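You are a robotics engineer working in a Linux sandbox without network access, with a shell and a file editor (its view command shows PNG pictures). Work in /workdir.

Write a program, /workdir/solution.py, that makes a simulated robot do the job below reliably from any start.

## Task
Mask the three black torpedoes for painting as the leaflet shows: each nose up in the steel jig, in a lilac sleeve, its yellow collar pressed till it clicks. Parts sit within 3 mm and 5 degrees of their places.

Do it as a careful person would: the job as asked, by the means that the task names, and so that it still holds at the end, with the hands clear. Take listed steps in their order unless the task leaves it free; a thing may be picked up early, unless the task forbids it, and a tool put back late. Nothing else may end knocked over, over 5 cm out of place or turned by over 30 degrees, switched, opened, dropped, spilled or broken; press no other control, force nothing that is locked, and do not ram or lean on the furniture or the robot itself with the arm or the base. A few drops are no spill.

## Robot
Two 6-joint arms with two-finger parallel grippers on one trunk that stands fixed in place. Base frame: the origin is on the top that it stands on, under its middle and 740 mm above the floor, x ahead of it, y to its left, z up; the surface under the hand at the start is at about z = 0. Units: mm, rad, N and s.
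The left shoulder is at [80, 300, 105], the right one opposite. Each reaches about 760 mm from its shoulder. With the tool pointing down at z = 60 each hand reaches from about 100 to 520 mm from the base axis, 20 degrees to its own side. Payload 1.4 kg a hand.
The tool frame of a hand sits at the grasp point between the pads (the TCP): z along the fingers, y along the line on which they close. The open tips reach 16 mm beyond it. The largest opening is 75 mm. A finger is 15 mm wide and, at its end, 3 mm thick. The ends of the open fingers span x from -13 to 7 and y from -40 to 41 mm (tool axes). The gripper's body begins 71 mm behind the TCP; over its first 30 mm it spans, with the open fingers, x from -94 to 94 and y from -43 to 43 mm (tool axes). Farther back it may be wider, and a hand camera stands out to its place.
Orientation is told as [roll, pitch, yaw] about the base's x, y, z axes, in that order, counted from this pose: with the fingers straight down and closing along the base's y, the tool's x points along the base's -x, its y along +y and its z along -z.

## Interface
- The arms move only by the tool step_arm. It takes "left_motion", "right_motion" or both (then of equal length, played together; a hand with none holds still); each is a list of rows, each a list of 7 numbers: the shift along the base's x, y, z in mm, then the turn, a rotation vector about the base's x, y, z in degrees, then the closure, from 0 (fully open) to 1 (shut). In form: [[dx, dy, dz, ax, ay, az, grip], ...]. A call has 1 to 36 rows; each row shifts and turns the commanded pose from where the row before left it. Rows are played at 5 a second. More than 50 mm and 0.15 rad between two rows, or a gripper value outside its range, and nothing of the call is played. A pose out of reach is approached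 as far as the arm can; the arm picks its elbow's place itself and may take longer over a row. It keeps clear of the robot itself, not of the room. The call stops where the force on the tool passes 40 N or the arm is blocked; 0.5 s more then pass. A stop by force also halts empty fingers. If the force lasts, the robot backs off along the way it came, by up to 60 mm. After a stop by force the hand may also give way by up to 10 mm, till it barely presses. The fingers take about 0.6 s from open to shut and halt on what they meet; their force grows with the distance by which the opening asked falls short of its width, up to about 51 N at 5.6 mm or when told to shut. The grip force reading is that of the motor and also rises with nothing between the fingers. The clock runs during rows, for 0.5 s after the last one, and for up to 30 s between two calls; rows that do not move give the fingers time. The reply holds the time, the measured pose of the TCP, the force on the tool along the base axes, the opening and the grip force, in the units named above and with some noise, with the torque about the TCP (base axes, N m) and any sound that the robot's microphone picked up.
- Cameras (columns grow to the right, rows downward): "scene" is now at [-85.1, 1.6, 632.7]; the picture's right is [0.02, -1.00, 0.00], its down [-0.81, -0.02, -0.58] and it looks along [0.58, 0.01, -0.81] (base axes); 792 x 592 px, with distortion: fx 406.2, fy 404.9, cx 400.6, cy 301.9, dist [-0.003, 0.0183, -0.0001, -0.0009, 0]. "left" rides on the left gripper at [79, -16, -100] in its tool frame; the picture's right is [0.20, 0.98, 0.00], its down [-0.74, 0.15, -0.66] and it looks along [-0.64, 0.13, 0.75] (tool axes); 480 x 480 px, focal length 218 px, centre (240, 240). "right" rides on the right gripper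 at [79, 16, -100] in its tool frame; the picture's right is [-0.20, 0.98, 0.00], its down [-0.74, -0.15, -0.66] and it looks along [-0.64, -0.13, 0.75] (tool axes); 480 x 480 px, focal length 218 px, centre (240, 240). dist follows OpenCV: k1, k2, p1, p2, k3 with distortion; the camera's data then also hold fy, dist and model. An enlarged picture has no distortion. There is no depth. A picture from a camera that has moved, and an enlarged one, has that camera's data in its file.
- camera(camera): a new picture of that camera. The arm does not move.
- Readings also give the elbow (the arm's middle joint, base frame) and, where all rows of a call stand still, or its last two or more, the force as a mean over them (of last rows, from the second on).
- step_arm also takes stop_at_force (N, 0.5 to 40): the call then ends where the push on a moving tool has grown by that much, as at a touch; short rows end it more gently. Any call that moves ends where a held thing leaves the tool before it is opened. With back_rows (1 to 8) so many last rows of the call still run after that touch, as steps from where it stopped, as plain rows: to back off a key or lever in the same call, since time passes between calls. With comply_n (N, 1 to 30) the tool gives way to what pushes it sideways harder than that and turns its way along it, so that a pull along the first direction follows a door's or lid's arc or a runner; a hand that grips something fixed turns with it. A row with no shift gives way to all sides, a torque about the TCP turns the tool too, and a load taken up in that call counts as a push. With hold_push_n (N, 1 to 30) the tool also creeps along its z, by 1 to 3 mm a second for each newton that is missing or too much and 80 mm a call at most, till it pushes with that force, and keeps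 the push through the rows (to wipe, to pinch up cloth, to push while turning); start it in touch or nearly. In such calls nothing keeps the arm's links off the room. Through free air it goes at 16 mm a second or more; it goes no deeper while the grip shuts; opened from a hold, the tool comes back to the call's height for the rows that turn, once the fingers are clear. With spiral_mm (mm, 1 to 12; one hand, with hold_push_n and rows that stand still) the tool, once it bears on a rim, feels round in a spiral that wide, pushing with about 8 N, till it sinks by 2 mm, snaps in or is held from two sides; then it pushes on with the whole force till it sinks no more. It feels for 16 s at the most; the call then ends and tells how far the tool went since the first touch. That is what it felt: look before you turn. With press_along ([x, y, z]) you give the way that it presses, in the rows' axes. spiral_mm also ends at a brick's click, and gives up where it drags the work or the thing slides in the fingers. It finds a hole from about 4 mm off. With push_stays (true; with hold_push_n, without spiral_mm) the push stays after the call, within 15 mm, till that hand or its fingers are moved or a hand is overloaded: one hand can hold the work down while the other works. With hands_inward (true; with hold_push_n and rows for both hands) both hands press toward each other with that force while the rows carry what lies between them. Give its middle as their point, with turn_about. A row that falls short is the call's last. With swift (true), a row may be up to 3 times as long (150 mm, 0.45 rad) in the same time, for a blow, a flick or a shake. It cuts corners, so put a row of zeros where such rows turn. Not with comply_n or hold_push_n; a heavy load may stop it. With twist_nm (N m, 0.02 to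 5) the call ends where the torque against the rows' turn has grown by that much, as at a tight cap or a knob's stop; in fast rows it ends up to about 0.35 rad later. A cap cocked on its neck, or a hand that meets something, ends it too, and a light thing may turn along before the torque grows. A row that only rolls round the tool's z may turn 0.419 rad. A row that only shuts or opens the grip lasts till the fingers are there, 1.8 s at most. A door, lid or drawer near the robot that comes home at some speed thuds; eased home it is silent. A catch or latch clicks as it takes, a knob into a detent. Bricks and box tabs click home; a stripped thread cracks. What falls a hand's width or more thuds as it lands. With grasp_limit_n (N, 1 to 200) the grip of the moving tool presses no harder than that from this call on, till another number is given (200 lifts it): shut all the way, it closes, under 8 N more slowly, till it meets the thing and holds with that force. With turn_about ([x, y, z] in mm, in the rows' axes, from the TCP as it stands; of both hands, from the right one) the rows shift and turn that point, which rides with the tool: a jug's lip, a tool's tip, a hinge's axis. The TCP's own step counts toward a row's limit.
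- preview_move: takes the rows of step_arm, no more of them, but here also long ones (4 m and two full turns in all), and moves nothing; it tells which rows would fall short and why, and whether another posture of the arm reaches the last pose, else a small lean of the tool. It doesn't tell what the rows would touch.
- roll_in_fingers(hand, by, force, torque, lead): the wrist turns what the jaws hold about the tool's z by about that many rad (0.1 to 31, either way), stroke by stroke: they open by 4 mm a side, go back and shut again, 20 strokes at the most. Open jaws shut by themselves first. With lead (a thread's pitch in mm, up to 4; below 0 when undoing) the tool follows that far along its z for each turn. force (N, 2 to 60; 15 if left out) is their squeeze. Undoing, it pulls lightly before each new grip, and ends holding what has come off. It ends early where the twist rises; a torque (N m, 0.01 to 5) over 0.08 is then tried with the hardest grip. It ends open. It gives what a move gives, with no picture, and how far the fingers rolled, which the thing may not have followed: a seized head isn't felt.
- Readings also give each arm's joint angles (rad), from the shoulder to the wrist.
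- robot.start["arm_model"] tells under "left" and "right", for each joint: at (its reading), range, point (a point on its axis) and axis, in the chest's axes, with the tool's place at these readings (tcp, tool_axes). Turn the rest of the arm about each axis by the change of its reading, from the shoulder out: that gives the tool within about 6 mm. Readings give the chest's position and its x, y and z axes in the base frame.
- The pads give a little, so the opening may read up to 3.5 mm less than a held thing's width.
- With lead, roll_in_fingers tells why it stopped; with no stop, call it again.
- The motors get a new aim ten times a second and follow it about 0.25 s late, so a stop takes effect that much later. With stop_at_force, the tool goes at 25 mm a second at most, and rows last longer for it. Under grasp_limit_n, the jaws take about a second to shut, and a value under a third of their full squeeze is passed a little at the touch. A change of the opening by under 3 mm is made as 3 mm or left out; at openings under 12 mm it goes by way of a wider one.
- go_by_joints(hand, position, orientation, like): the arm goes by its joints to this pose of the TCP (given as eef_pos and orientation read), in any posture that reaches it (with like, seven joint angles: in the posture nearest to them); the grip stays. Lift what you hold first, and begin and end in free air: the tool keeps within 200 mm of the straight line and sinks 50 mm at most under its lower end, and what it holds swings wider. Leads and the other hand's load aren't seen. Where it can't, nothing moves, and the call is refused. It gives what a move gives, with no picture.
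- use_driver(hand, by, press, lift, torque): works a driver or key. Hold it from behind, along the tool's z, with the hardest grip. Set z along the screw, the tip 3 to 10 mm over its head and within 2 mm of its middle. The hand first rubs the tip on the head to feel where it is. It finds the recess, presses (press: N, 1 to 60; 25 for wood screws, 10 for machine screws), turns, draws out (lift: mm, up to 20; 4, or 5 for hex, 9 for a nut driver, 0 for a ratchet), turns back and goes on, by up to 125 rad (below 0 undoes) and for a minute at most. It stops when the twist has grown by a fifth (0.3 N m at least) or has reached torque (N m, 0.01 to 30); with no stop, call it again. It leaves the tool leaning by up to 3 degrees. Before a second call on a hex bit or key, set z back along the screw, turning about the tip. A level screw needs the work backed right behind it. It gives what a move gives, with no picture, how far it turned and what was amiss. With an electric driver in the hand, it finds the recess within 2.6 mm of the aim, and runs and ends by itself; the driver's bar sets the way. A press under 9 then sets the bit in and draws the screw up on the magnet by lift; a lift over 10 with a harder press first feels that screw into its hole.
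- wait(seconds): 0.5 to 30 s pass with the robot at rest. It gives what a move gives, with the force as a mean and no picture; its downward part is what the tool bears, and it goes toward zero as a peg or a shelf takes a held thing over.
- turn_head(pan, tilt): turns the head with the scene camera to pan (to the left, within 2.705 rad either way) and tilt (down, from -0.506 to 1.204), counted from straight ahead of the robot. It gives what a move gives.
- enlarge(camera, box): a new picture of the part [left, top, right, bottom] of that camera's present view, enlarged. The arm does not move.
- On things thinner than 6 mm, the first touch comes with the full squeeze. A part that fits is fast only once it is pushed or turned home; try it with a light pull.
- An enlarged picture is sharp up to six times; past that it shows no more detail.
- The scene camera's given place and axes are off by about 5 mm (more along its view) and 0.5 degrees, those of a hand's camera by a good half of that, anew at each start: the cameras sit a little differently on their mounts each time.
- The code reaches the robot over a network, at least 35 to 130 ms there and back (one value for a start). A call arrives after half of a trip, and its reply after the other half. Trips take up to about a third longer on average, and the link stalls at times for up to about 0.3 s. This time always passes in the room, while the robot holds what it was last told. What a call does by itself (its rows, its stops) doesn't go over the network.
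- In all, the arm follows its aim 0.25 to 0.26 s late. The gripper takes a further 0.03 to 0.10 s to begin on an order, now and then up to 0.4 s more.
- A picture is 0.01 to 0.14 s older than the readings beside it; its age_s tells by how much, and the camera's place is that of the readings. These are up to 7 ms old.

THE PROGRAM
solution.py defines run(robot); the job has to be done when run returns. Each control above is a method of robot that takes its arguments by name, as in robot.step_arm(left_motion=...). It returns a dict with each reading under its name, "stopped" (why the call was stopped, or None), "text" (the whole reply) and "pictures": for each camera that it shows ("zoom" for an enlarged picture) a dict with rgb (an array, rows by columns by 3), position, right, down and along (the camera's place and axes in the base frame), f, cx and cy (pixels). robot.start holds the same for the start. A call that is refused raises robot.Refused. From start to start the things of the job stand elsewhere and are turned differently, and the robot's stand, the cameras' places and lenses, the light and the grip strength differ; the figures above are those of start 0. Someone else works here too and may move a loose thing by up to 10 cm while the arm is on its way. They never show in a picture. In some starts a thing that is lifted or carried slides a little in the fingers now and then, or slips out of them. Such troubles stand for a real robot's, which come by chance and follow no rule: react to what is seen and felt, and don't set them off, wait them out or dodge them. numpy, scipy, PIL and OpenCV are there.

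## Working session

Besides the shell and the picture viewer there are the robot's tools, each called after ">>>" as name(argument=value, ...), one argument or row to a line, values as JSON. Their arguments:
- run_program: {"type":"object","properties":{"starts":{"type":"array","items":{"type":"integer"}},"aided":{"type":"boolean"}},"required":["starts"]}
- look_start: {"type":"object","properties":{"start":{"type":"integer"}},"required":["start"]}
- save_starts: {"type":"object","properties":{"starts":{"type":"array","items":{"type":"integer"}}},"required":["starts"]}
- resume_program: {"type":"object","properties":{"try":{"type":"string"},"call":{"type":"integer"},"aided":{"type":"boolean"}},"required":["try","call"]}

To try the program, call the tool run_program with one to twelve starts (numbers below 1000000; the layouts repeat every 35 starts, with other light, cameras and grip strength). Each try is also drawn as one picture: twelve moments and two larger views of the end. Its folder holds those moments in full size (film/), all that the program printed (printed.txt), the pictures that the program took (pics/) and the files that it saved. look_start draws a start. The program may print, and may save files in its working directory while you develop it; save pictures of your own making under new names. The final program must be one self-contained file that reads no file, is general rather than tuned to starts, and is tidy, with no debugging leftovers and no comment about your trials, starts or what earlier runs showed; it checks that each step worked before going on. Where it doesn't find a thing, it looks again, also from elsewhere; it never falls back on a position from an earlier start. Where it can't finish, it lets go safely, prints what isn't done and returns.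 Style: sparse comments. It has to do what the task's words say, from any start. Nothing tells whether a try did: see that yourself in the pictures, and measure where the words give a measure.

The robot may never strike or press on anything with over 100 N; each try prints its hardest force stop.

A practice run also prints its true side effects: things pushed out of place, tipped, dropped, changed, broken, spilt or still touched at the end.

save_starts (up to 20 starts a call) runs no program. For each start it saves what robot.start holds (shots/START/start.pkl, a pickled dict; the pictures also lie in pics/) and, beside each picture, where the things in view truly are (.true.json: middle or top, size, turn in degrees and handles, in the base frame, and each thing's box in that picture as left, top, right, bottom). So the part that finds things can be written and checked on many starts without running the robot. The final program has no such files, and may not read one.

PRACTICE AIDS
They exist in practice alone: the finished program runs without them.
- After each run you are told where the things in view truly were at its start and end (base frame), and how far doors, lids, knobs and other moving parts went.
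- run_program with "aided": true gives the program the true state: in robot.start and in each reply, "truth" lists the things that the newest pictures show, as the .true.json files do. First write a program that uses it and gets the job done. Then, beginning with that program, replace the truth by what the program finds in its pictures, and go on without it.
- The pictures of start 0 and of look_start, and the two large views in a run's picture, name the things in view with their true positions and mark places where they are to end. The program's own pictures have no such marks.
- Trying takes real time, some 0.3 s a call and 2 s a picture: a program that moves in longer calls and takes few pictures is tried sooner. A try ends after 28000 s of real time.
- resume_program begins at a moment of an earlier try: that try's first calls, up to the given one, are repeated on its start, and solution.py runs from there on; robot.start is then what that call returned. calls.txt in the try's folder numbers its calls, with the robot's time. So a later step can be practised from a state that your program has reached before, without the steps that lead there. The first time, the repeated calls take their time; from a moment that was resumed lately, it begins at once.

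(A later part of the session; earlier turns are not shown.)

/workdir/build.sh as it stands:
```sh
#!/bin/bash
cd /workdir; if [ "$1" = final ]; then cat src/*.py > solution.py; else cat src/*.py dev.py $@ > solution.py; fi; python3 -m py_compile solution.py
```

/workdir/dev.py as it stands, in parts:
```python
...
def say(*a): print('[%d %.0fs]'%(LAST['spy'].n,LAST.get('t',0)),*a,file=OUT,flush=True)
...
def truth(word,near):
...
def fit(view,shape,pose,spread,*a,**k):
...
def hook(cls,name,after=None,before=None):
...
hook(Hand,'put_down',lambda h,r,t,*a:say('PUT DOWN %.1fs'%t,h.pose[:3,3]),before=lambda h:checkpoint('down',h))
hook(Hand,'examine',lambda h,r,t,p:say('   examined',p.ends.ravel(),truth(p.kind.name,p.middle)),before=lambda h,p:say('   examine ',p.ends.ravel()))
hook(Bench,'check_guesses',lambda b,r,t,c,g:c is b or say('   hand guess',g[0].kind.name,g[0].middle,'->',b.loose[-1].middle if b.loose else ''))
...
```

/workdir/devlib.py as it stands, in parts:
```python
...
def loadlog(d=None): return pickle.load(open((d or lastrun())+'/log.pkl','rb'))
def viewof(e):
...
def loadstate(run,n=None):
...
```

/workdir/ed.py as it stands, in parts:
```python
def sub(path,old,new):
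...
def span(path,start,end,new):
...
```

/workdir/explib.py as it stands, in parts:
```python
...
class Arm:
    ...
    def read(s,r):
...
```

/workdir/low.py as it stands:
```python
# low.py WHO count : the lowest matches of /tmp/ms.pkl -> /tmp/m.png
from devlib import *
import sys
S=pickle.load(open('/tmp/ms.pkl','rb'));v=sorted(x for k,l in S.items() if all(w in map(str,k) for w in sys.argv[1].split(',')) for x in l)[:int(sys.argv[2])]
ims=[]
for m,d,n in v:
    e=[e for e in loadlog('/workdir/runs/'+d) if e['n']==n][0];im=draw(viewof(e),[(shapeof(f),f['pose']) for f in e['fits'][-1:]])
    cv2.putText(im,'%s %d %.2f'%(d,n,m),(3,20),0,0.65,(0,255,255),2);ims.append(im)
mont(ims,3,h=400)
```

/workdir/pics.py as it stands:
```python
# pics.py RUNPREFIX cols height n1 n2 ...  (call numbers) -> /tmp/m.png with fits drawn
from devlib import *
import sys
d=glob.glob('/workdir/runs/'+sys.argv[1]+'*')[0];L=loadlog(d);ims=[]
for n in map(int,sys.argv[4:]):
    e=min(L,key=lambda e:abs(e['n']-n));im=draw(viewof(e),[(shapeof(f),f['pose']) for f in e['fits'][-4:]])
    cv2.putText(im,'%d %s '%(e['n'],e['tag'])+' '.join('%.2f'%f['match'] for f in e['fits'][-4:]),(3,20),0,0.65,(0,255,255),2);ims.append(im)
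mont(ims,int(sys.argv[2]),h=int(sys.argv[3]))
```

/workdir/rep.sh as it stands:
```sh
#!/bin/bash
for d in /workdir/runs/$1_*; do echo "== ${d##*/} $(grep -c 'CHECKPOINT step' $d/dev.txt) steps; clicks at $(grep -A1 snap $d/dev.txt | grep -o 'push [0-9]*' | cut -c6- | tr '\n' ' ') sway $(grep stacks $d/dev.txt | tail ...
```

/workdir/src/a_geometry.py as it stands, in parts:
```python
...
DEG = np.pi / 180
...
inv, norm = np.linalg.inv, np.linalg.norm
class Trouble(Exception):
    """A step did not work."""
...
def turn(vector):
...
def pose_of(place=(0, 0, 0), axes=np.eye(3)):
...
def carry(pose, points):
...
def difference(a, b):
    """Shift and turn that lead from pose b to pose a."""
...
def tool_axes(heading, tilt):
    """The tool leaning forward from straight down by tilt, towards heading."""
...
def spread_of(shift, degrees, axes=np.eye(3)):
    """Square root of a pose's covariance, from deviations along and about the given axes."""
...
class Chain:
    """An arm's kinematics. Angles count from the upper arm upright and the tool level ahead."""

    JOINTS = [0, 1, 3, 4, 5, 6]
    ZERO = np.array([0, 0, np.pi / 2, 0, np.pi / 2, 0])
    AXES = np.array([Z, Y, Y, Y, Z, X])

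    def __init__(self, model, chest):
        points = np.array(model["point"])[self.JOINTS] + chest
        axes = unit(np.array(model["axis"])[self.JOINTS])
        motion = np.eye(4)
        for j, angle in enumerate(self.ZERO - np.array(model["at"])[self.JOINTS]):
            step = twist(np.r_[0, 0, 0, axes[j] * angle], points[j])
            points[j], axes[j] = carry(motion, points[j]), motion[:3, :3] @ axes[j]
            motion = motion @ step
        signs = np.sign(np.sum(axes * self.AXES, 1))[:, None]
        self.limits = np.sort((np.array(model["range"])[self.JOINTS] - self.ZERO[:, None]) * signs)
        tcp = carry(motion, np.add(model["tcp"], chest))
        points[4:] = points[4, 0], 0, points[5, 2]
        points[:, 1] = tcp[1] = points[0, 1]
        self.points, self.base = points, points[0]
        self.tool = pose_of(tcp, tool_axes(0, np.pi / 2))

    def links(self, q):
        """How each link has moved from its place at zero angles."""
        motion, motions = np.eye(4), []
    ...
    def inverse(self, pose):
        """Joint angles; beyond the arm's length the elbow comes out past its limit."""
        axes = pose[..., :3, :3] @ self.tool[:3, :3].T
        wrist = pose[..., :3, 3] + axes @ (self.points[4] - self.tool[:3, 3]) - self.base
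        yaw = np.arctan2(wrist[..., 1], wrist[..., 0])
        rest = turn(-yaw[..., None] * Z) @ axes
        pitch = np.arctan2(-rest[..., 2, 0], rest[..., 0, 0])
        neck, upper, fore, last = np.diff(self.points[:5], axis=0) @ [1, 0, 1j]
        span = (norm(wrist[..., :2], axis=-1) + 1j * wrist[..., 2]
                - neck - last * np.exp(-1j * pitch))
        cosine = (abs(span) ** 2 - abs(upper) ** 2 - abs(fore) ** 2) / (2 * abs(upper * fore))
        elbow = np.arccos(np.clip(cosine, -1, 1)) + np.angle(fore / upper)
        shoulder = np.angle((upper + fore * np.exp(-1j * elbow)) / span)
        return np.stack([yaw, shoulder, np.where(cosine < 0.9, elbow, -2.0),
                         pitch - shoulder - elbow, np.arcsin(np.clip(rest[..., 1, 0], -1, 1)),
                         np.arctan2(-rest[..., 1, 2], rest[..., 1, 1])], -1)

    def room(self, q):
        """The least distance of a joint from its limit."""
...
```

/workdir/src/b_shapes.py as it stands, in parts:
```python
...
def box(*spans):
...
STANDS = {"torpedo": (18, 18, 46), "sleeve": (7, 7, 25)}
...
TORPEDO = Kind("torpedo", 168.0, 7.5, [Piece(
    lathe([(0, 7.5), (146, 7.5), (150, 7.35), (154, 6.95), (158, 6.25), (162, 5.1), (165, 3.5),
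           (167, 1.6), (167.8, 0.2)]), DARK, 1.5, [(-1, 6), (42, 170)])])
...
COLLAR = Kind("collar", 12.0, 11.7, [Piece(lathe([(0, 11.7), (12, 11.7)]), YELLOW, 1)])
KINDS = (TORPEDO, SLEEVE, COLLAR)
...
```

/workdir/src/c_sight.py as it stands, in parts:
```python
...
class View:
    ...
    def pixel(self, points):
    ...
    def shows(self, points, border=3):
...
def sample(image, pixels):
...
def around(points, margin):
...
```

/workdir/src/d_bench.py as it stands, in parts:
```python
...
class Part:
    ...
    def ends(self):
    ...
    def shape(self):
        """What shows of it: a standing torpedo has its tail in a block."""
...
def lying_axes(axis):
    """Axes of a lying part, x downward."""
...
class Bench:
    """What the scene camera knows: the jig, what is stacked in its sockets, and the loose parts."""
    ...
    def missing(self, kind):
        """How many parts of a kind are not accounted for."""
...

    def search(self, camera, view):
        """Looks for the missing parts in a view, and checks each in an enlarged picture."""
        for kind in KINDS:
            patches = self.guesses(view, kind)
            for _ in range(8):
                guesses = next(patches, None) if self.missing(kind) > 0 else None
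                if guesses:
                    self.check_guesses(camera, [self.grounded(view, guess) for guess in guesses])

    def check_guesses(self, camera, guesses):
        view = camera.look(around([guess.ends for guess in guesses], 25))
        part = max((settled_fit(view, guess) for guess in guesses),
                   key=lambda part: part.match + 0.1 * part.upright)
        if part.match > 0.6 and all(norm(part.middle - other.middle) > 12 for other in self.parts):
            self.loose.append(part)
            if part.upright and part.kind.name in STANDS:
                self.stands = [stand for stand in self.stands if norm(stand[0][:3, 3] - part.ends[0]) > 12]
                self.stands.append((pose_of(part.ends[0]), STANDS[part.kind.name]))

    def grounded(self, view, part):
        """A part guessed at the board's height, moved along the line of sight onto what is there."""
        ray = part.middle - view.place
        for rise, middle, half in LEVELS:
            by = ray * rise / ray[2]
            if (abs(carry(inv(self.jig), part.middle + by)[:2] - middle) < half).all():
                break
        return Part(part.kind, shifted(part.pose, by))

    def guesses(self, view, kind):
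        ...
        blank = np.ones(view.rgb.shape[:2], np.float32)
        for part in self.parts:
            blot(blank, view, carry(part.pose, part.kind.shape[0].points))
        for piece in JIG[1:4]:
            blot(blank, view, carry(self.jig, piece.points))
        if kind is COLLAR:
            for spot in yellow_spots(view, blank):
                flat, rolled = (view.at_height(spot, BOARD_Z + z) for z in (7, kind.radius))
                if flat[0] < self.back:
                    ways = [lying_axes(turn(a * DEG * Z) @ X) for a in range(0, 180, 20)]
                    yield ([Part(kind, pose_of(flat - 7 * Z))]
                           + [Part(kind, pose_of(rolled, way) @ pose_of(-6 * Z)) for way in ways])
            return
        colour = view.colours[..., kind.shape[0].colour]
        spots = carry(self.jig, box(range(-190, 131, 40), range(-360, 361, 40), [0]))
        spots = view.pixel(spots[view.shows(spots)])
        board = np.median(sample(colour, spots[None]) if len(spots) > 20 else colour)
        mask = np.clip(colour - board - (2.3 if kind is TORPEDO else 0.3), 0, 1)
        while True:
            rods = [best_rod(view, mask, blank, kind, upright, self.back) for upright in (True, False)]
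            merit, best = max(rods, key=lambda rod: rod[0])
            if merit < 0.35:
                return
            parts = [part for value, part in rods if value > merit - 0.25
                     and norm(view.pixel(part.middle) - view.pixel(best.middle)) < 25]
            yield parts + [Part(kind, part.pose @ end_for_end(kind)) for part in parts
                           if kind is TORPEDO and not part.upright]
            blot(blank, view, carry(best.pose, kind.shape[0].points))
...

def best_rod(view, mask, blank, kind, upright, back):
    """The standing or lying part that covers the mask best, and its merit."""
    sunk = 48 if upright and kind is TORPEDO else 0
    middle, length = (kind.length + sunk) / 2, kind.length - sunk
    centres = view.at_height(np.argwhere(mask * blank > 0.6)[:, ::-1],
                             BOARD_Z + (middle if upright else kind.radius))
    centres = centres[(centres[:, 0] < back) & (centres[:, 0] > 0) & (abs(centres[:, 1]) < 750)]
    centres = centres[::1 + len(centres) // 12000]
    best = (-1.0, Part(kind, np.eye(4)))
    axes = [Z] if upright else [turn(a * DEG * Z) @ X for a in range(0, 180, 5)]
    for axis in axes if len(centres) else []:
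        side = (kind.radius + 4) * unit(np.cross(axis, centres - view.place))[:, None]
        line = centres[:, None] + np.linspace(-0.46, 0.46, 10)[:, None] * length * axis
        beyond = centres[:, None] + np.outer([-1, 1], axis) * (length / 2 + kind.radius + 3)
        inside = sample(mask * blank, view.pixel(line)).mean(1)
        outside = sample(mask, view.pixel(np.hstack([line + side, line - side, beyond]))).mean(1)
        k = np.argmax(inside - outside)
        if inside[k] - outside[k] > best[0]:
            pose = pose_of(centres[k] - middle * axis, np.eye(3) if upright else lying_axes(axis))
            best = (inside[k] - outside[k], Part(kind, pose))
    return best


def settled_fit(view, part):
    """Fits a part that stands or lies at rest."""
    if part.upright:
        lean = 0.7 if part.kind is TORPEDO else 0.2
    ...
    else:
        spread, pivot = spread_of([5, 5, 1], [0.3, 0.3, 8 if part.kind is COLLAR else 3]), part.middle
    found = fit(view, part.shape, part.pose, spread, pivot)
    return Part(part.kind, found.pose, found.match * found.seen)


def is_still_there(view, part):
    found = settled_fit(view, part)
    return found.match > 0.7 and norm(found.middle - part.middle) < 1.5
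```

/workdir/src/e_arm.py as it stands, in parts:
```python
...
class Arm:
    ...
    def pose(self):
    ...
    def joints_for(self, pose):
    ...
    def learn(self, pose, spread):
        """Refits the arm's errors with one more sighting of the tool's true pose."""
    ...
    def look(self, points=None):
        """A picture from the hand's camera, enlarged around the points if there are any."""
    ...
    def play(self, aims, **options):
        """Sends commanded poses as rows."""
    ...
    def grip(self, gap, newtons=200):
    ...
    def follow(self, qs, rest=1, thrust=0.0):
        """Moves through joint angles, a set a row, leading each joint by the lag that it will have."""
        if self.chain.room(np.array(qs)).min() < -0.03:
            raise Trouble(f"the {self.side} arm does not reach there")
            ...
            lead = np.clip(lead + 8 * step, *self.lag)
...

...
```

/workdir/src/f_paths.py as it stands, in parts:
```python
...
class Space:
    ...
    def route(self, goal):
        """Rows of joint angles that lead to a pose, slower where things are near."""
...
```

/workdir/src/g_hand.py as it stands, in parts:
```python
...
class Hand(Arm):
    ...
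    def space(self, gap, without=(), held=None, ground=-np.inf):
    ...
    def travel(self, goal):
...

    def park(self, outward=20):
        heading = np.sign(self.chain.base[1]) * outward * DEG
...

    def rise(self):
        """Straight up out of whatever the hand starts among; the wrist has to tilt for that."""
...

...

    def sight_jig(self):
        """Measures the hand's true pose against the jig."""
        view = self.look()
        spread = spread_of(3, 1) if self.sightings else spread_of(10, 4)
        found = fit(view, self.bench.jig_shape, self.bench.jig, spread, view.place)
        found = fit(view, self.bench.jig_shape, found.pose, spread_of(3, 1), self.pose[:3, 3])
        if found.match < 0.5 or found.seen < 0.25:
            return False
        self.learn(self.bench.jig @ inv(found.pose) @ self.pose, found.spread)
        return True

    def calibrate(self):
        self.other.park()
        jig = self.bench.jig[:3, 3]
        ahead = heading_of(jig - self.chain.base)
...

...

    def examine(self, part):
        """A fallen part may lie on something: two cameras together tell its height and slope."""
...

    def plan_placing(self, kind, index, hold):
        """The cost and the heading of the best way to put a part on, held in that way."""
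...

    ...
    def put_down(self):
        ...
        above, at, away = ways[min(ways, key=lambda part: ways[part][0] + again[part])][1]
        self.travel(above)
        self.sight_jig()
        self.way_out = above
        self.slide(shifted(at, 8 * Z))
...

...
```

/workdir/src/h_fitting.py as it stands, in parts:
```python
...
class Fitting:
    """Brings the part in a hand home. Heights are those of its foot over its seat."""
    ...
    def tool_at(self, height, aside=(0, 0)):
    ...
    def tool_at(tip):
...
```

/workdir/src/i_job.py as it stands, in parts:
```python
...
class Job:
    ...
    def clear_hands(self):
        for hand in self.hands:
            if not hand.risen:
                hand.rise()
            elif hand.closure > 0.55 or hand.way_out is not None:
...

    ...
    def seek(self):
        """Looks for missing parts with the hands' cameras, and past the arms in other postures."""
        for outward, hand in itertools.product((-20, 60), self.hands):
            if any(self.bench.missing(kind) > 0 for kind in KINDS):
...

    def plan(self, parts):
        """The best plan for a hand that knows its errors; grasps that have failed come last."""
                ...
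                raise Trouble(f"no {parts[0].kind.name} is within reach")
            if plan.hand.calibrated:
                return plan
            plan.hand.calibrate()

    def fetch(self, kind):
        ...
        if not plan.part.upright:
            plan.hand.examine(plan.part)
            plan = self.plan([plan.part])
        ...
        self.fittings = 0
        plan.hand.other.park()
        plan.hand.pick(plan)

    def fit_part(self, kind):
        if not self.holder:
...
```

```bash
cd /workdir && cat > ins.py <<'E'
# ins.py RUN.. : torpedo insertions
import re,glob,sys,numpy as np
for d in sorted(sum([glob.glob('/workdir/runs/'+a+'*') for a in sys.argv[1:]],[])):
    t=open(d+'/dev.txt').read();out=[]
    for blk in t.split('FIT torpedo')[1:]:
        blk=blk.split('CHECKPOINT')[0]
        if 'centre' not in blk: continue
        seen=re.findall(r'sight_jig \S+ (\S+)',blk)[1::2]
        tilt=re.findall(r'tilt (\d+)',blk)[0]
        L=re.findall(r'\[(\d+) \S+\s+lower 3\d',blk);F=re.findall(r'\[(\d+) \S+\s+feel',blk)
        out.append('%s t%s c%s'%('/'.join(s[1:] for s in seen),tilt,''.join(str(int(f)-int(l)) for f,l in zip(F,L))))
    print(d.split('/')[-1],' | '.join(out))
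E
python3 ins.py 011 013 014; grep -n "FIT torpedo" runs/014_start14/dev.txt | head; grep -A22 "FIT torpedo" runs/014_start16/dev.txt | tail -23 | cut -c1-150
```

```text
011_start0 .30/.35 t45 c0 | .43/.60 t45 c0 | .72/.82 t45 c0
011_start1 .30/.48 t45 c0 | .51/.72 t46 c0 | .73/.77 t45 c0
011_start10 .33/.51 t45 c0 | .57/.77 t45 c0 | .62/.76 t45 c0
011_start11 .38/.52 t44 c0 | .65/.77 t45 c0 | .74/.77 t45 c0
011_start23 .24/.43 t45 c0 | .65/.77 t45 c0 | .48/.72 t45 c0
011_start33 .32/.52 t46 c0 | .69/.77 t45 c0 | .69/.76 t45 c0
011_start4 .23/.37 t45 c0 | .56/.77 t44 c0 | .73/.77 t44 c0
011_start5 .28/.49 t45 c0 | .51/.73 t46 c0 | .71/.80 t45 c0
011_start6 .29/.47 t46 c0 | .62/.75 t45 c0 | .76/.80 t45 c0
011_start7 .31/.48 t45 c0 | .67/.79 t44 c0 | .72/.75 t45 c0
011_start8 .28/.46 t45 c0 | .48/.75 t45 c0 | .74/.77 t44 c0
011_start9 .24/.40 t46 c0 | .55/.74 t45 c0 | .71/.77 t45 c0
013_start10 .35/.52 t45 c0 | .62/.77 t45 c0 | .64/.75 t45 c0
013_start33 .34/.52 t45 c0 | .60/.76 t45 c0 | .63/.74 t45 c0
014_start12 .28/.41 t44 c0 | .45/.73 t44 c0 | .69/.75 t47 c0
014_start13 .31/.42 t44 c0 | .52/.70 t44 c0 | .66/.78 t49 c0
014_start14 .25/.44 t45 c0 | .27/.72 t70 c0
014_start15 .33/.45 t44 c0 | .54/.67 t45 c0 | .72/.77 t45 c0
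014_start16 .27/.45 t45 c0 | .49/.75 t45 c0 | .56/.76 t44 c0
014_start17 .26/.43 t44 c0 | .62/.75 t44 c0 | .73/.83 t42 c0
014_start19 .25/.42 t45 c0 | .43/.68 t44 c0
014_start20 
014_start25 .30/.40 t45 c0 | .51/.58 t44 c0 | .78/.82 t45 c0
014_start26 .30/.46 t45 c0 | .44/.75 t45 c0 | .61/.76 t45 c0
014_start30 .37/.47 t45 c0 | .60/.73 t45 c0 | .74/.77 t44 c0
014_start34 
18:[42 49s] FIT torpedo [394.5 -54.2  16.0] head 36
27:[54 59s] FIT torpedo [394.5 -54.2  16.0] head 36
49:[92 119s] FIT torpedo [394.5 -54.2  16.0] head 36
58:[104 129s] FIT torpedo [394.5 -54.2  16.0] head 36
80:[145 188s] FIT torpedo [394.5 -54.2  16.0] head 36
117:[190 244s] FIT torpedo [ 394.4 -119.2   16.0] head 28
126:[202 259s] FIT torpedo [ 394.4 -119.2   16.0] head 28
155:[246 332s] FIT torpedo [ 394.4 -119.2   16.0] head 28
164:[259 351s] FIT torpedo [ 394.4 -119.2   16.0] head 28
193:[307 426s] FIT torpedo [ 394.4 -119.2   16.0] head 28
[129 149s] FIT torpedo [ 401.0 -185.2   16.0] head 19
[131 156s]        fit sight_jig 0.82 0.56 [-4.0 -1.0 -3.5 -0.3  0.2  0.0]
[131 156s]        fit sight_jig 0.82 0.56 [ 0.0 -0.0  0.0 -0.0 -0.0 -0.0]
[132 156s]        fit measure_held 0.99 1.00 [ 0.9 -0.7 -1.2 -0.3 -0.7 -0.0]
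[132 156s]        fit measure_held 0.99 1.00 [ 1.5 -0.6 -1.7 -0.2 -1.0  0.0]
[133 156s]        fit measure_held 1.00 1.00 [-1.1 -0.2  1.2 -0.1  0.5  0.0]
[133 156s]        held: tcp in part [ -0.1   0.0 110.6] tilt 44.8
[133 156s]    locate [ 1.1 -2.8 73.3] mouth 33.9 lean [0.0 0.7] F [2.8 0.3 2.0] gap 13.9 TRUE [ 387 -177  173] t1 89.0
[134 159s]    lower 46 [-0.6 -1.3 42.5] mouth 3.1 lean [ 0.3 -0.1] F [2.7 1.9 2.6] gap 13.9 TRUE [ 386 -175  143] t0 59.0
[135 159s]        fit sight_jig 0.74 0.76 [ 1.2 -1.0 -0.1  0.1 -0.1 -0.4]
[135 159s]        fit sight_jig 0.74 0.76 [ 0.0  0.0 -0.0 -0.0  0.0 -0.0]
[136 159s]        fit measure_held 1.00 1.00 [ 0.0  0.1 -0.0  0.0 -0.0 -0.0]
[137 159s]        fit measure_held 1.00 1.00 [ 0.2  0.0 -0.0  0.0 -0.0 -0.0]
[137 159s]        held: tcp in part [ -0.2   0.0 110.6] tilt 44.8
[137 159s]    locate [-0.6  0.1 43.0] mouth 3.6 lean [ 0.3 -0.1] F [2.7 1.9 2.6] gap 13.9 TRUE [ 386 -175  143] t0 59.0
[140 162s]    centre 43 [ 0.1 -0.2 43.4] mouth 4.0 lean [ 0.2 -0.0] F [0.8 0.6 0.2] gap 13.9 TRUE [ 386 -175  143] t0 59.0
[141 163s]    lower 32 [-0.5  0.1 31.0] mouth -8.4 lean [0.0 0.1] F [ 3.1 -0.2  1.8] gap 13.9 TRUE [ 386 -175  131] t0 47.0
[141 163s]    feel_for_the_bore [-0.5  0.1 31.0] mouth -8.4 lean [0.0 0.1] F [ 3.1 -0.2  1.8] gap 13.9 TRUE [ 386 -175  131] t0 47.0
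[142 165s]    lower 12 [ 0.2 -0.7  9.0] mouth -30.4 lean [-0.0  0.1] F [0.3 0.2 2.2] gap 13.9 TRUE [ 386 -176  109] t1 25.0
[143 166s]    lower 3 [ 0.1 -0.2  0.6] mouth -38.8 lean [ 0.1 -0.1] F [0.1 1.2 2.2] gap 13.9 TRUE [ 386 -175  100] t1 16.0
[145 169s]    grip (40,) gap 40.0 N 0.0
[146 171s] CHECKPOINT step
[155 176s] SURVEY 0.7s [ 400.8 -120.2] s[ 450 -310   59] s[ 415 -364   59] s[ 380 -420   59] c[ 251 -348   16] c[ 281 -410   16] c[ 307 -112   16]
```

```bash
cd /workdir && python3 - <<'E'
from devlib import *
ims=[]
for r in ('014_start14','014_start19','014_start34'):
  for e in loadlog('/workdir/runs/'+r):
    if e['tag']=='check_guesses' and e['fits'][0]['shape'][0][1]==0 and e['n']>60:
        print(r,e['n'],e['cam'],[(round(f['match'],2),carry(f['pose'],84*Z).round().astype(int).tolist()) for f in e['fits']])
E
grep -B8 -A3 "TROUBLE the torpedo is not" runs/014_start19/dev.txt | cut -c1-170; grep -B12 -A4 "not between" runs/014_start17/dev.txt | cut -c1-170;  grep -B3 -A8 "left the tool" runs/014_start19/dev.txt | cut -c1-170
```

```text
014_start14 80 scene [(np.float64(0.4), [215, -162, 94]), (np.float64(1.0), [244, -176, 18]), (np.float64(0.65), [249, -180, 17])]
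014_start14 130 scene [(np.float64(0.76), [255, 533, 8]), (np.float64(0.78), [250, 533, 8])]
014_start14 169 scene [(np.float64(0.75), [244, 533, 8]), (np.float64(0.78), [238, 533, 8])]
014_start14 229 scene [(np.float64(0.6), [265, 124, 18]), (np.float64(0.77), [265, 124, 18])]
014_start14 286 scene [(np.float64(0.72), [262, 45, 18]), (np.float64(0.87), [256, 57, 18])]
014_start19 81 scene [(np.float64(1.0), [236, -112, 18]), (np.float64(0.64), [242, -116, 17])]
014_start19 183 scene [(np.float64(0.18), [231, -175, 94]), (np.float64(1.0), [278, -196, 18]), (np.float64(0.72), [284, -200, 17])]
014_start34 94 scene [(np.float64(0.69), [238, -118, 17]), (np.float64(0.96), [241, -125, 18])]
014_start34 140 scene [(np.float64(0.66), [188, -118, 17]), (np.float64(0.98), [192, -126, 18])]
014_start34 187 scene [(np.float64(0.68), [238, -1, 17]), (np.float64(0.97), [241, -6, 18])]
014_start34 237 scene [(np.float64(0.69), [245, 113, 18]), (np.float64(1.0), [239, 113, 18])]
014_start34 291 scene [(np.float64(0.67), [246, 114, 17]), (np.float64(1.0), [239, 114, 18])]
014_start34 345 scene [(np.float64(0.69), [191, 184, 17]), (np.float64(0.98), [188, 179, 17])]
014_start34 400 scene [(np.float64(0.66), [193, 124, 17]), (np.float64(0.82), [183, 124, 17])]
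014_start34 457 scene [(np.float64(0.66), [193, 125, 17]), (np.float64(0.99), [188, 125, 18])]
[171 206s]        fit sight_jig 0.00 0.00 [0.0 0.0 0.0 0.0 0.0 0.0]
[171 206s]        fit sight_jig 0.00 0.00 [0.0 0.0 0.0 0.0 0.0 0.0]
[172 206s]        fit examine 0.99 1.00 [ 0.7 -0.3 -0.9 -0.3 -0.5 -0.1]
[173 206s]        fit examine 0.00 0.00 [0.0 0.0 0.0 0.0 0.0 0.0]
[173 206s]    examined [ 309.3 -154.1   17.8  163.4  -70.8   17.4] TRUE [ 234 -116   18] t90 8.0
[173 206s] PLAN 0.2s cost 0.1 right torpedo [ 236.3 -112.4   17.6] tilt 70 head 150
[174 210s]    grip (37.0,) gap 37.0 N 0.0
[176 216s]        fit anchor 0.01 1.00 [-0.7 -1.2 -0.0 -0.0  0.0  0.0]
[176 216s] TROUBLE the torpedo is not where it was
[176 216s] CHECKPOINT step
[186 223s] SURVEY 1.2s [ 388.9 -111.6] s[ 438 -301   59] s[ 403 -356   59] s[ 368 -411   59] t-lying[ 278 -196   18] c[ 318 -431   16] c[ 244 -345   16] c[208 -13  16]
[186 223s]    stacks  | t 16.0[-0.3  0.1] | t 16.0[-0.3 -0.1]
[358 454s] PLAN 0.5s cost 0.1 right collar [ 305.0 -321.7   16.0] tilt 24 head -20
[359 456s]    grip (45.4,) gap 45.2 N 0.1
[361 460s]        fit anchor 0.00 1.00 [0.0 0.0 0.0 0.0 0.0 0.0]
[361 460s] TROUBLE the collar is not where it was
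[361 460s] CHECKPOINT step
[368 464s] SURVEY 0.4s [ 394.8 -114.3] c[ 393 -349   16]
[368 464s]    stacks s 56.8 t 16.0[0.3 0.5] | s 55.9 c 153.1 TRUE [ 387 -110  160] t0 154.0 t 16.0[-0.4  0.4] | s 56.2 c 153.0 TRUE [387 -45 160] t0 154.0 t 16.0[-0.2  0.
[368 464s] PLAN 0.5s cost 2.5 right collar [ 392.9 -348.8   16.0] tilt 24 head -38
[369 466s]    grip (45.4,) gap 45.2 N 0.0
[371 470s]        fit anchor 0.99 1.00 [ 1.0 -0.5 -1.8 -0.1  0.1  0.0]
[374 473s]        fit anchor 0.99 1.00 [-0.4 -1.3 -0.4 -0.1 -0.0 -0.0]
[380 482s]    grip (0, 2) gap 12.4 N 18.8
[380 482s] TROUBLE the collar is not between the fingers
[380 482s] CHECKPOINT step
[382 484s]    grip (40,) gap 40.2 N 0.1
[390 489s] SURVEY 0.4s [ 394.8 -114.3] c[ 392 -349   16]
[390 489s]    stacks s 56.8 t 16.0[0.3 0.5] | s 55.9 c 153.0 TRUE [ 387 -110  160] t0 154.0 t 16.0[-0.3  0.4] | s 56.3 c 153.0 TRUE [387 -45 160] t0 154.0 t 16.0[-0.2  0.
[228 279s] SURVEY 0.7s [ 388.9 -111.6] s[ 438 -301   59] s[ 403 -356   59] s[ 368 -411   59] c[ 244 -345   16] c[ 318 -431   16] c[208 -13  16]
[228 279s]    stacks  | t 16.0[-0.4  0.1] | t 16.0[-0.3 -0.1]
[228 279s] CHECKPOINT down
[229 289s]    !! stopped in row 21 (right hand): the held thing left the tool; the commanded pose is now the measured one ['stopped in row 21 (right hand): the held thing
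[229 289s] TROUBLE the right arm stopped: stopped in row 21 (right hand): the held thing left the tool; the commanded pose is now the measured one
[230 290s]    relax [-110.1  -86.8   54.9] mouth 15.5 lean [-17.4  54.5] F [ 0.2 -1.5  0.1] gap 0.0 TRUE [ 260 -196   18] t90 8.0
[231 291s]    grip (40,) gap 40.0 N 0.2
[232 297s] END real 442s cpu 30s
```

```bash
cd /workdir && grep -h "grip (0, 2)" runs/01[134]_*/dev.txt | awk '{printf "%s/%s ",$7,$9}'; echo; echo; grep -h "grip (0, 6)" runs/01[134]_*/dev.txt | awk '{printf "%s/%s ",$7,$9}'; echo; sed -n '378,384p' runs/014_start17/calls.txt | cut -c1-300; python3 pics.py 014_start14 3 400 130 229 286
```

```text
17.9/4.1 17.9/4.7 17.9/3.8 18.1/4.3 18.5/3.6 16.2/6.0 17.8/3.8 18.2/2.9 19.4/2.5 17.9/3.9 18.0/3.5 16.5/5.2 18.1/3.2 17.8/2.9 18.6/3.5 18.9/2.3 18.1/3.0 18.6/3.9 17.9/5.2 17.9/4.3 18.4/3.6 18.8/4.3 17.8/4.1 18.5/3.1 18.2/4.6 18.0/4.3 19.5/2.5 18.2/4.1 18.2/4.2 18.8/3.4 18.8/3.2 18.2/3.5 17.8/3.7 16.8/4.7 17.8/3.5 17.8/3.2 17.8/3.8 18.1/4.0 17.8/2.6 17.8/3.7 19.2/3.7 18.2/4.6 18.2/3.5 17.9/2.6 18.2/3.2 18.5/3.5 16.2/5.8 18.0/3.6 18.0/4.9 18.0/4.8 17.9/3.6 18.4/2.4 18.8/2.3 12.4/18.8 16.6/5.0 18.0/4.9 18.4/3.2 18.4/4.0 19.0/2.7 18.5/4.2 18.6/3.4 17.9/4.7 18.3/4.0 17.9/4.8 

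18.6/6.7 18.6/3.7 17.9/6.4 18.7/4.2 17.7/7.1 17.8/7.4 18.6/6.6 18.5/3.9 17.8/7.7 17.8/8.2 17.7/7.3 18.0/7.6 18.4/7.9 18.6/4.1 17.8/7.6 18.1/7.2 18.7/4.0 17.6/6.7 17.8/7.4 18.6/3.2 18.6/5.4 17.6/7.7 17.9/8.0 18.2/8.0 17.6/7.8 17.7/10.4 18.1/8.0 17.8/6.7 18.0/7.0 18.5/7.0 17.6/7.0 17.9/10.2 18.2/6.5 18.2/7.6 18.2/9.8 18.8/5.5 18.5/4.2 17.5/7.8 17.8/7.7 18.1/7.5 18.3/6.8 17.6/6.2 17.8/6.2 18.2/6.0 18.6/5.9 17.9/6.9 18.8/3.8 18.2/7.8 18.0/8.7 17.5/7.6 17.5/8.3 17.9/6.7 17.9/7.0 18.7/3.5 17.6/6.7 18.2/7.1 18.4/7.0 18.4/7.8 18.4/5.8 17.7/7.3 18.8/3.8 17.5/8.8 17.9/9.2 18.3/7.5 17.6/7.8 17.6/7.5 
378 477.1 s step_arm
379 478.1 s step_arm
380 481.5 s step_arm
381 482.3 s step_arm
382 483.6 s step_arm
383 485.8 s step_arm
384 489.3 s step_arm
```

View /tmp/m.png

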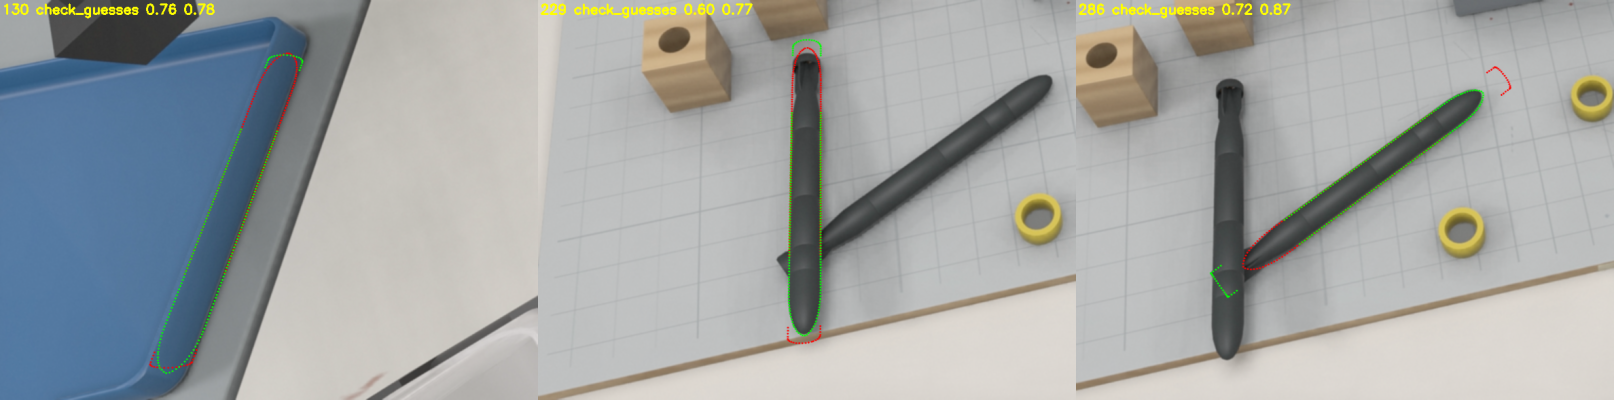

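```bash
cd /workdir && python3 - <<'E'
from ed import *
A='src/a_geometry.py'
sub(A,'''        self.tool = pose_of(tcp, tool_axes(0, np.pi / 2))
''','''        self.tool = pose_of(tcp, tool_axes(0, np.pi / 2))
        self.bones = np.diff(points[:5], axis=0) @ [1, 0, 1j]
        self.limits[2, 0] = np.angle(self.bones[2] / self.bones[1]) + self.LEAST_BEND
''')
sub(A,"    AXES = np.array([Z, Y, Y, Y, Z, X])\n","    AXES = np.array([Z, Y, Y, Y, Z, X])\n    LEAST_BEND = 0.4\n")
sub(A,"neck, upper, fore, last = np.diff(self.points[:5], axis=0) @ [1, 0, 1j]","neck, upper, fore, last = self.bones")
sub(A,"np.clip(cosine, -1, 1))","np.clip(cosine, -1, 0.98))")
sub(A,"cosine < 0.9, elbow, -2.0","cosine < 1.05, elbow, -2.0")
sub('src/e_arm.py',".min() < -0.03:",".min() < -0.22:")

D='src/d_bench.py'
span(D,"    def search(self, camera","    def grounded",'''    def search(self, camera, view):
        """Looks for the missing parts in a view; of doubtful finds, the best are kept."""
        for kind in KINDS:
            wanted, found = max(0, self.missing(kind)), []
            for guesses in itertools.islice(self.guesses(view, kind), wanted + 4 if wanted else 0):
                part = self.check_guesses(camera, [self.grounded(view, guess) for guess in guesses])
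                if part.match > 0.6 and all(norm(part.middle - p.middle) > 12 for p in self.parts + found):
                    found.append(part)
                if sum(part.match > 0.85 for part in found) == wanted:
                    break
            self.loose += sorted(found, key=lambda part: -part.match)[:wanted]
        for part in self.loose:
            new = all(norm(pose[:3, 3] - part.ends[0]) > 5 for pose, _ in self.stands)
            if new and part.upright and part.kind.name in STANDS:
                self.stands.append((pose_of(part.ends[0]), STANDS[part.kind.name]))

    @staticmethod
    def check_guesses(camera, guesses):
        view = camera.look(around([guess.ends for guess in guesses], 25))
        return max((settled_fit(view, guess) for guess in guesses),
                   key=lambda part: part.match + 0.1 * part.upright)

    def within_reach(self, points):
        return (points[..., 0] > 0) & (points[..., 0] < self.back) & (abs(points[..., 1]) < 750)

''')
sub(D,"if flat[0] < self.back:","if self.within_reach(flat):")
span(D,"        colour = view.colours[..., kind.shape[0].colour]","        while True:",'''        spots = carry(self.jig, box(range(-190, 131, 40), range(-360, 361, 40), [0]))
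        spots = view.pixel(spots[view.shows(spots)])
        board = sample(view.colours, spots[None]) if len(spots) > 20 else view.colours
        dark, yellow, lilac = cv2.split(view.colours - np.median(board, (0, 1)))
        mask = np.clip((dark - 2.3) * (abs(yellow) < 0.8) if kind is TORPEDO else lilac - 0.3, 0, 1)
''')
sub(D,"kind, upright, self.back) for upright in (True, False)]","kind, upright, self.within_reach)\n                    for upright in (True, False)]")
sub(D,"kind, upright, back):","kind, upright, within_reach):")
sub(D,"centres[(centres[:, 0] < back) & (centres[:, 0] > 0) & (abs(centres[:, 1]) < 750)]","centres[within_reach(centres)]")
sub(D,"        spread, pivot = spread_of([5, 5, 1], [0.3, 0.3, 8 if part.kind is COLLAR else 3]), part.middle\n",
'''        sizes = ([1, 5, 5], [8, 1, 0]) if part.kind is COLLAR else ([4, 5, 6], [3, 3, 0])
        spread, pivot = spread_of(*sizes, part.pose[:3, :3]), part.middle
''')
sub(D,"return found.match > 0.7 and norm(","return found.match > (0.65 if part.upright else 0.85) and norm(")

G='src/g_hand.py'
span(G,"    def park(self, outward=20):","    def rise",'''    def stance(self, outward, radius, height, tilt):
        heading = np.sign(self.chain.base[1]) * outward * DEG
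        return pose_of(self.chain.base * [1, 1, 0] + turn(heading * Z) @ [radius, 0, height],
                       tool_axes(heading, tilt * DEG))

    def park(self):
        goal, self.local = self.stance(20, 225, 330, 52), np.eye(4)
        if norm(difference(goal, self.pose)[:3]) > 30:
            self.travel(goal)

''')
span(G,"    def sight_jig(self):","    def calibrate",'''    def sight_jig(self):
        """Measures the hand's true pose against the jig; False if it should show and does not."""
        view = self.look()
        spread = spread_of(3, 1) if self.sightings else spread_of(10, 4)
        found = fit(view, self.bench.jig_shape, self.bench.jig, spread, view.place)
        found = fit(view, self.bench.jig_shape, found.pose, spread_of(3, 1), self.pose[:3, 3])
        if found.match > 0.5 and found.seen > 0.14:
            self.learn(self.bench.jig @ inv(found.pose) @ self.pose, found.spread)
        return found.match > 0.5 or found.seen < 0.2

''')
span(G,"    def examine(self, part):","    def plan_placing",'''    def examine(self, plan):
        """A fallen part may lie on something: a close look tells its height and slope."""
        part = plan.part
        self.grip(self.OPENING)
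        self.travel(plan.standoff)
        view = self.look(around(part.ends, 40))
        found = fit(view, part.shape, part.pose, spread_of(7, [3, 4, 0], part.pose[:3, :3]), part.middle)
        found = fit(view, part.shape, found.pose, spread_of(3, [2, 3, 0], part.pose[:3, :3]), part.middle)
        if found.match < 0.55:
            raise Trouble(f"the {part.kind.name} is not where it was")
        part.pose = pose_of(found.pose[:3, 3], lying_axes(found.pose[:3, 2]))

''')
sub(G,"        self.travel(above)\n        self.sight_jig()\n","        self.travel(above)\n")
J='src/i_job.py'
span(J,"        for outward, hand in itertools.product((-20, 60)","    def plan(",'''        for outward, hand in itertools.product((-35, 65, 15), self.hands):
            if any(self.bench.missing(kind) > 0 for kind in KINDS) and not self.holder:
                hand.other.park()
                if not hand.calibrated:
                    hand.calibrate()
                hand.travel(hand.stance(outward, 260, 235, 27))
                for camera in (self.bench, hand):
                    self.bench.search(camera, camera.look())
        for hand in self.hands:
            hand.park()

''')
sub(J,'''        for hand in self.hands:
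            hand.park()
        while True:''','''        while True:''')
sub(J,'''            if plan.hand.calibrated:
                return plan
''','''            plan.hand.other.park()
            if plan.hand.calibrated:
                return plan
''')
sub(G,'''    def calibrate(self):
        self.other.park()
''','''    def calibrate(self):
''')
sub(J,"plan.hand.examine(plan.part)","plan.hand.examine(plan)")
sub(J,"        plan.hand.other.park()\n        plan.hand.pick","        plan.hand.pick")
span('dev.py',"hook(Hand,'examine'",None,'''hook(Hand,'examine',lambda h,r,t,p:say('   examined',p.part.ends.ravel(),truth(p.part.kind.name,p.part.middle)),before=lambda h,p:say('   examine ',p.part.ends.ravel()))
_cg=Bench.check_guesses
def cg(c,g):
    p=_cg(c,g)
    if isinstance(c,Hand) or p.match<.85 or not p.upright: say('   guess',getattr(c,'side','scene'),p.kind.name,p.upright,p.middle,'%.2f'%p.match)
    return p
Bench.check_guesses=staticmethod(cg)
hook(Hand,'stance',lambda h,r,t,*a:a[0]!=20 and say('SEEK',h.side,a))
''')
E
./build.sh; python3 - <<'E'
from devlib import *
st=pickle.load(open('/workdir/shots/0/start.pkl','rb'))
c=Chain(st['arm_model']['right'],np.array(st['chest position']));print(c.limits.T,np.array(st['arm_model']['right']['range'])[3])
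for tilt in (20,24,27,30):
  print(tilt,[c.room(c.inverse(pose_of([80+r,-300,z],tool_axes(0,tilt*DEG)))).round(2) for r,z in((260,235),(220,235),(260,215),(300,235))])
j=loadstate('014_start14');b=j.bench
for h in j.hands: h.chain=Chain(st['arm_model'][h.side],np.array(st['chest position']));print([h.chain.room(h.joints_for(h.stance(o,260,235,27))) for o in(-35,65)])
L=loadlog('/workdir/runs/014_start14');e=[e for e in L if e['tag']=='survey'][-1];b.loose=[p for p in b.loose if p.kind is not TORPEDO]
for g in itertools.islice(b.guesses(viewof(e),TORPEDO),5): print(g[0].middle,g[0].upright)
E
```

```text
[[-2.58 -1.54 -0.93 -1.54 -1.54 -2.06]
 [ 3.02  2.06  1.48  1.54  1.54  2.06]] [0.03 3.05]
20 [np.float64(0.12), np.float64(0.1), np.float64(0.2), np.float64(0.11)]
24 [np.float64(0.2), np.float64(0.17), np.float64(0.28), np.float64(0.2)]
27 [np.float64(0.26), np.float64(0.22), np.float64(0.34), np.float64(0.27)]
30 [np.float64(0.31), np.float64(0.27), np.float64(0.39), np.float64(0.34)]
[np.float64(0.2222869686744422), np.float64(0.2322786940543211)]
[np.float64(0.21022334754455096), np.float64(0.19673957855294044)]
[266.94 165.9   17.5 ] False
[ 382.75 -607.43   94.  ] True
[  0.25 -35.31  94.  ] True
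[421.32 711.37  17.5 ] False
[ 102.13 -282.92   94.  ] True
```

```bash
cd /workdir && cat > x_drop.py <<'E'
import random
DROP={}
_c0=Fitting.complete
def _c1(f):
    h=f.hand
    if not DROP:
        DROP['r']=random.Random(int(abs(h.bracket[0,3])*1e5));DROP.update({k.name:DROP['r'].randrange(3) for k in KINDS})
    DROP[f.kind.name]-=1
    if DROP[f.kind.name]==-1:
        rows=h.space(h.gap,held=h.held).route(f.tool_at(f.hover))
        h.follow(rows[:1+int(DROP['r'].uniform(0,.85)*len(rows))],rest=0)
        say('FORCED DROP',f.kind.name,f.foot);h.grip(40);h.held=None;h.play([h.aim]*5)
        raise Trouble('dropped on purpose')
    _c0(f)
Fitting.complete=_c1
E
./build.sh x_drop.py; sed -i 's/TROUBLE|PUT DOWN/FORCED|TROUBLE|PUT DOWN/' rep.sh
```

```text
(no output)
```

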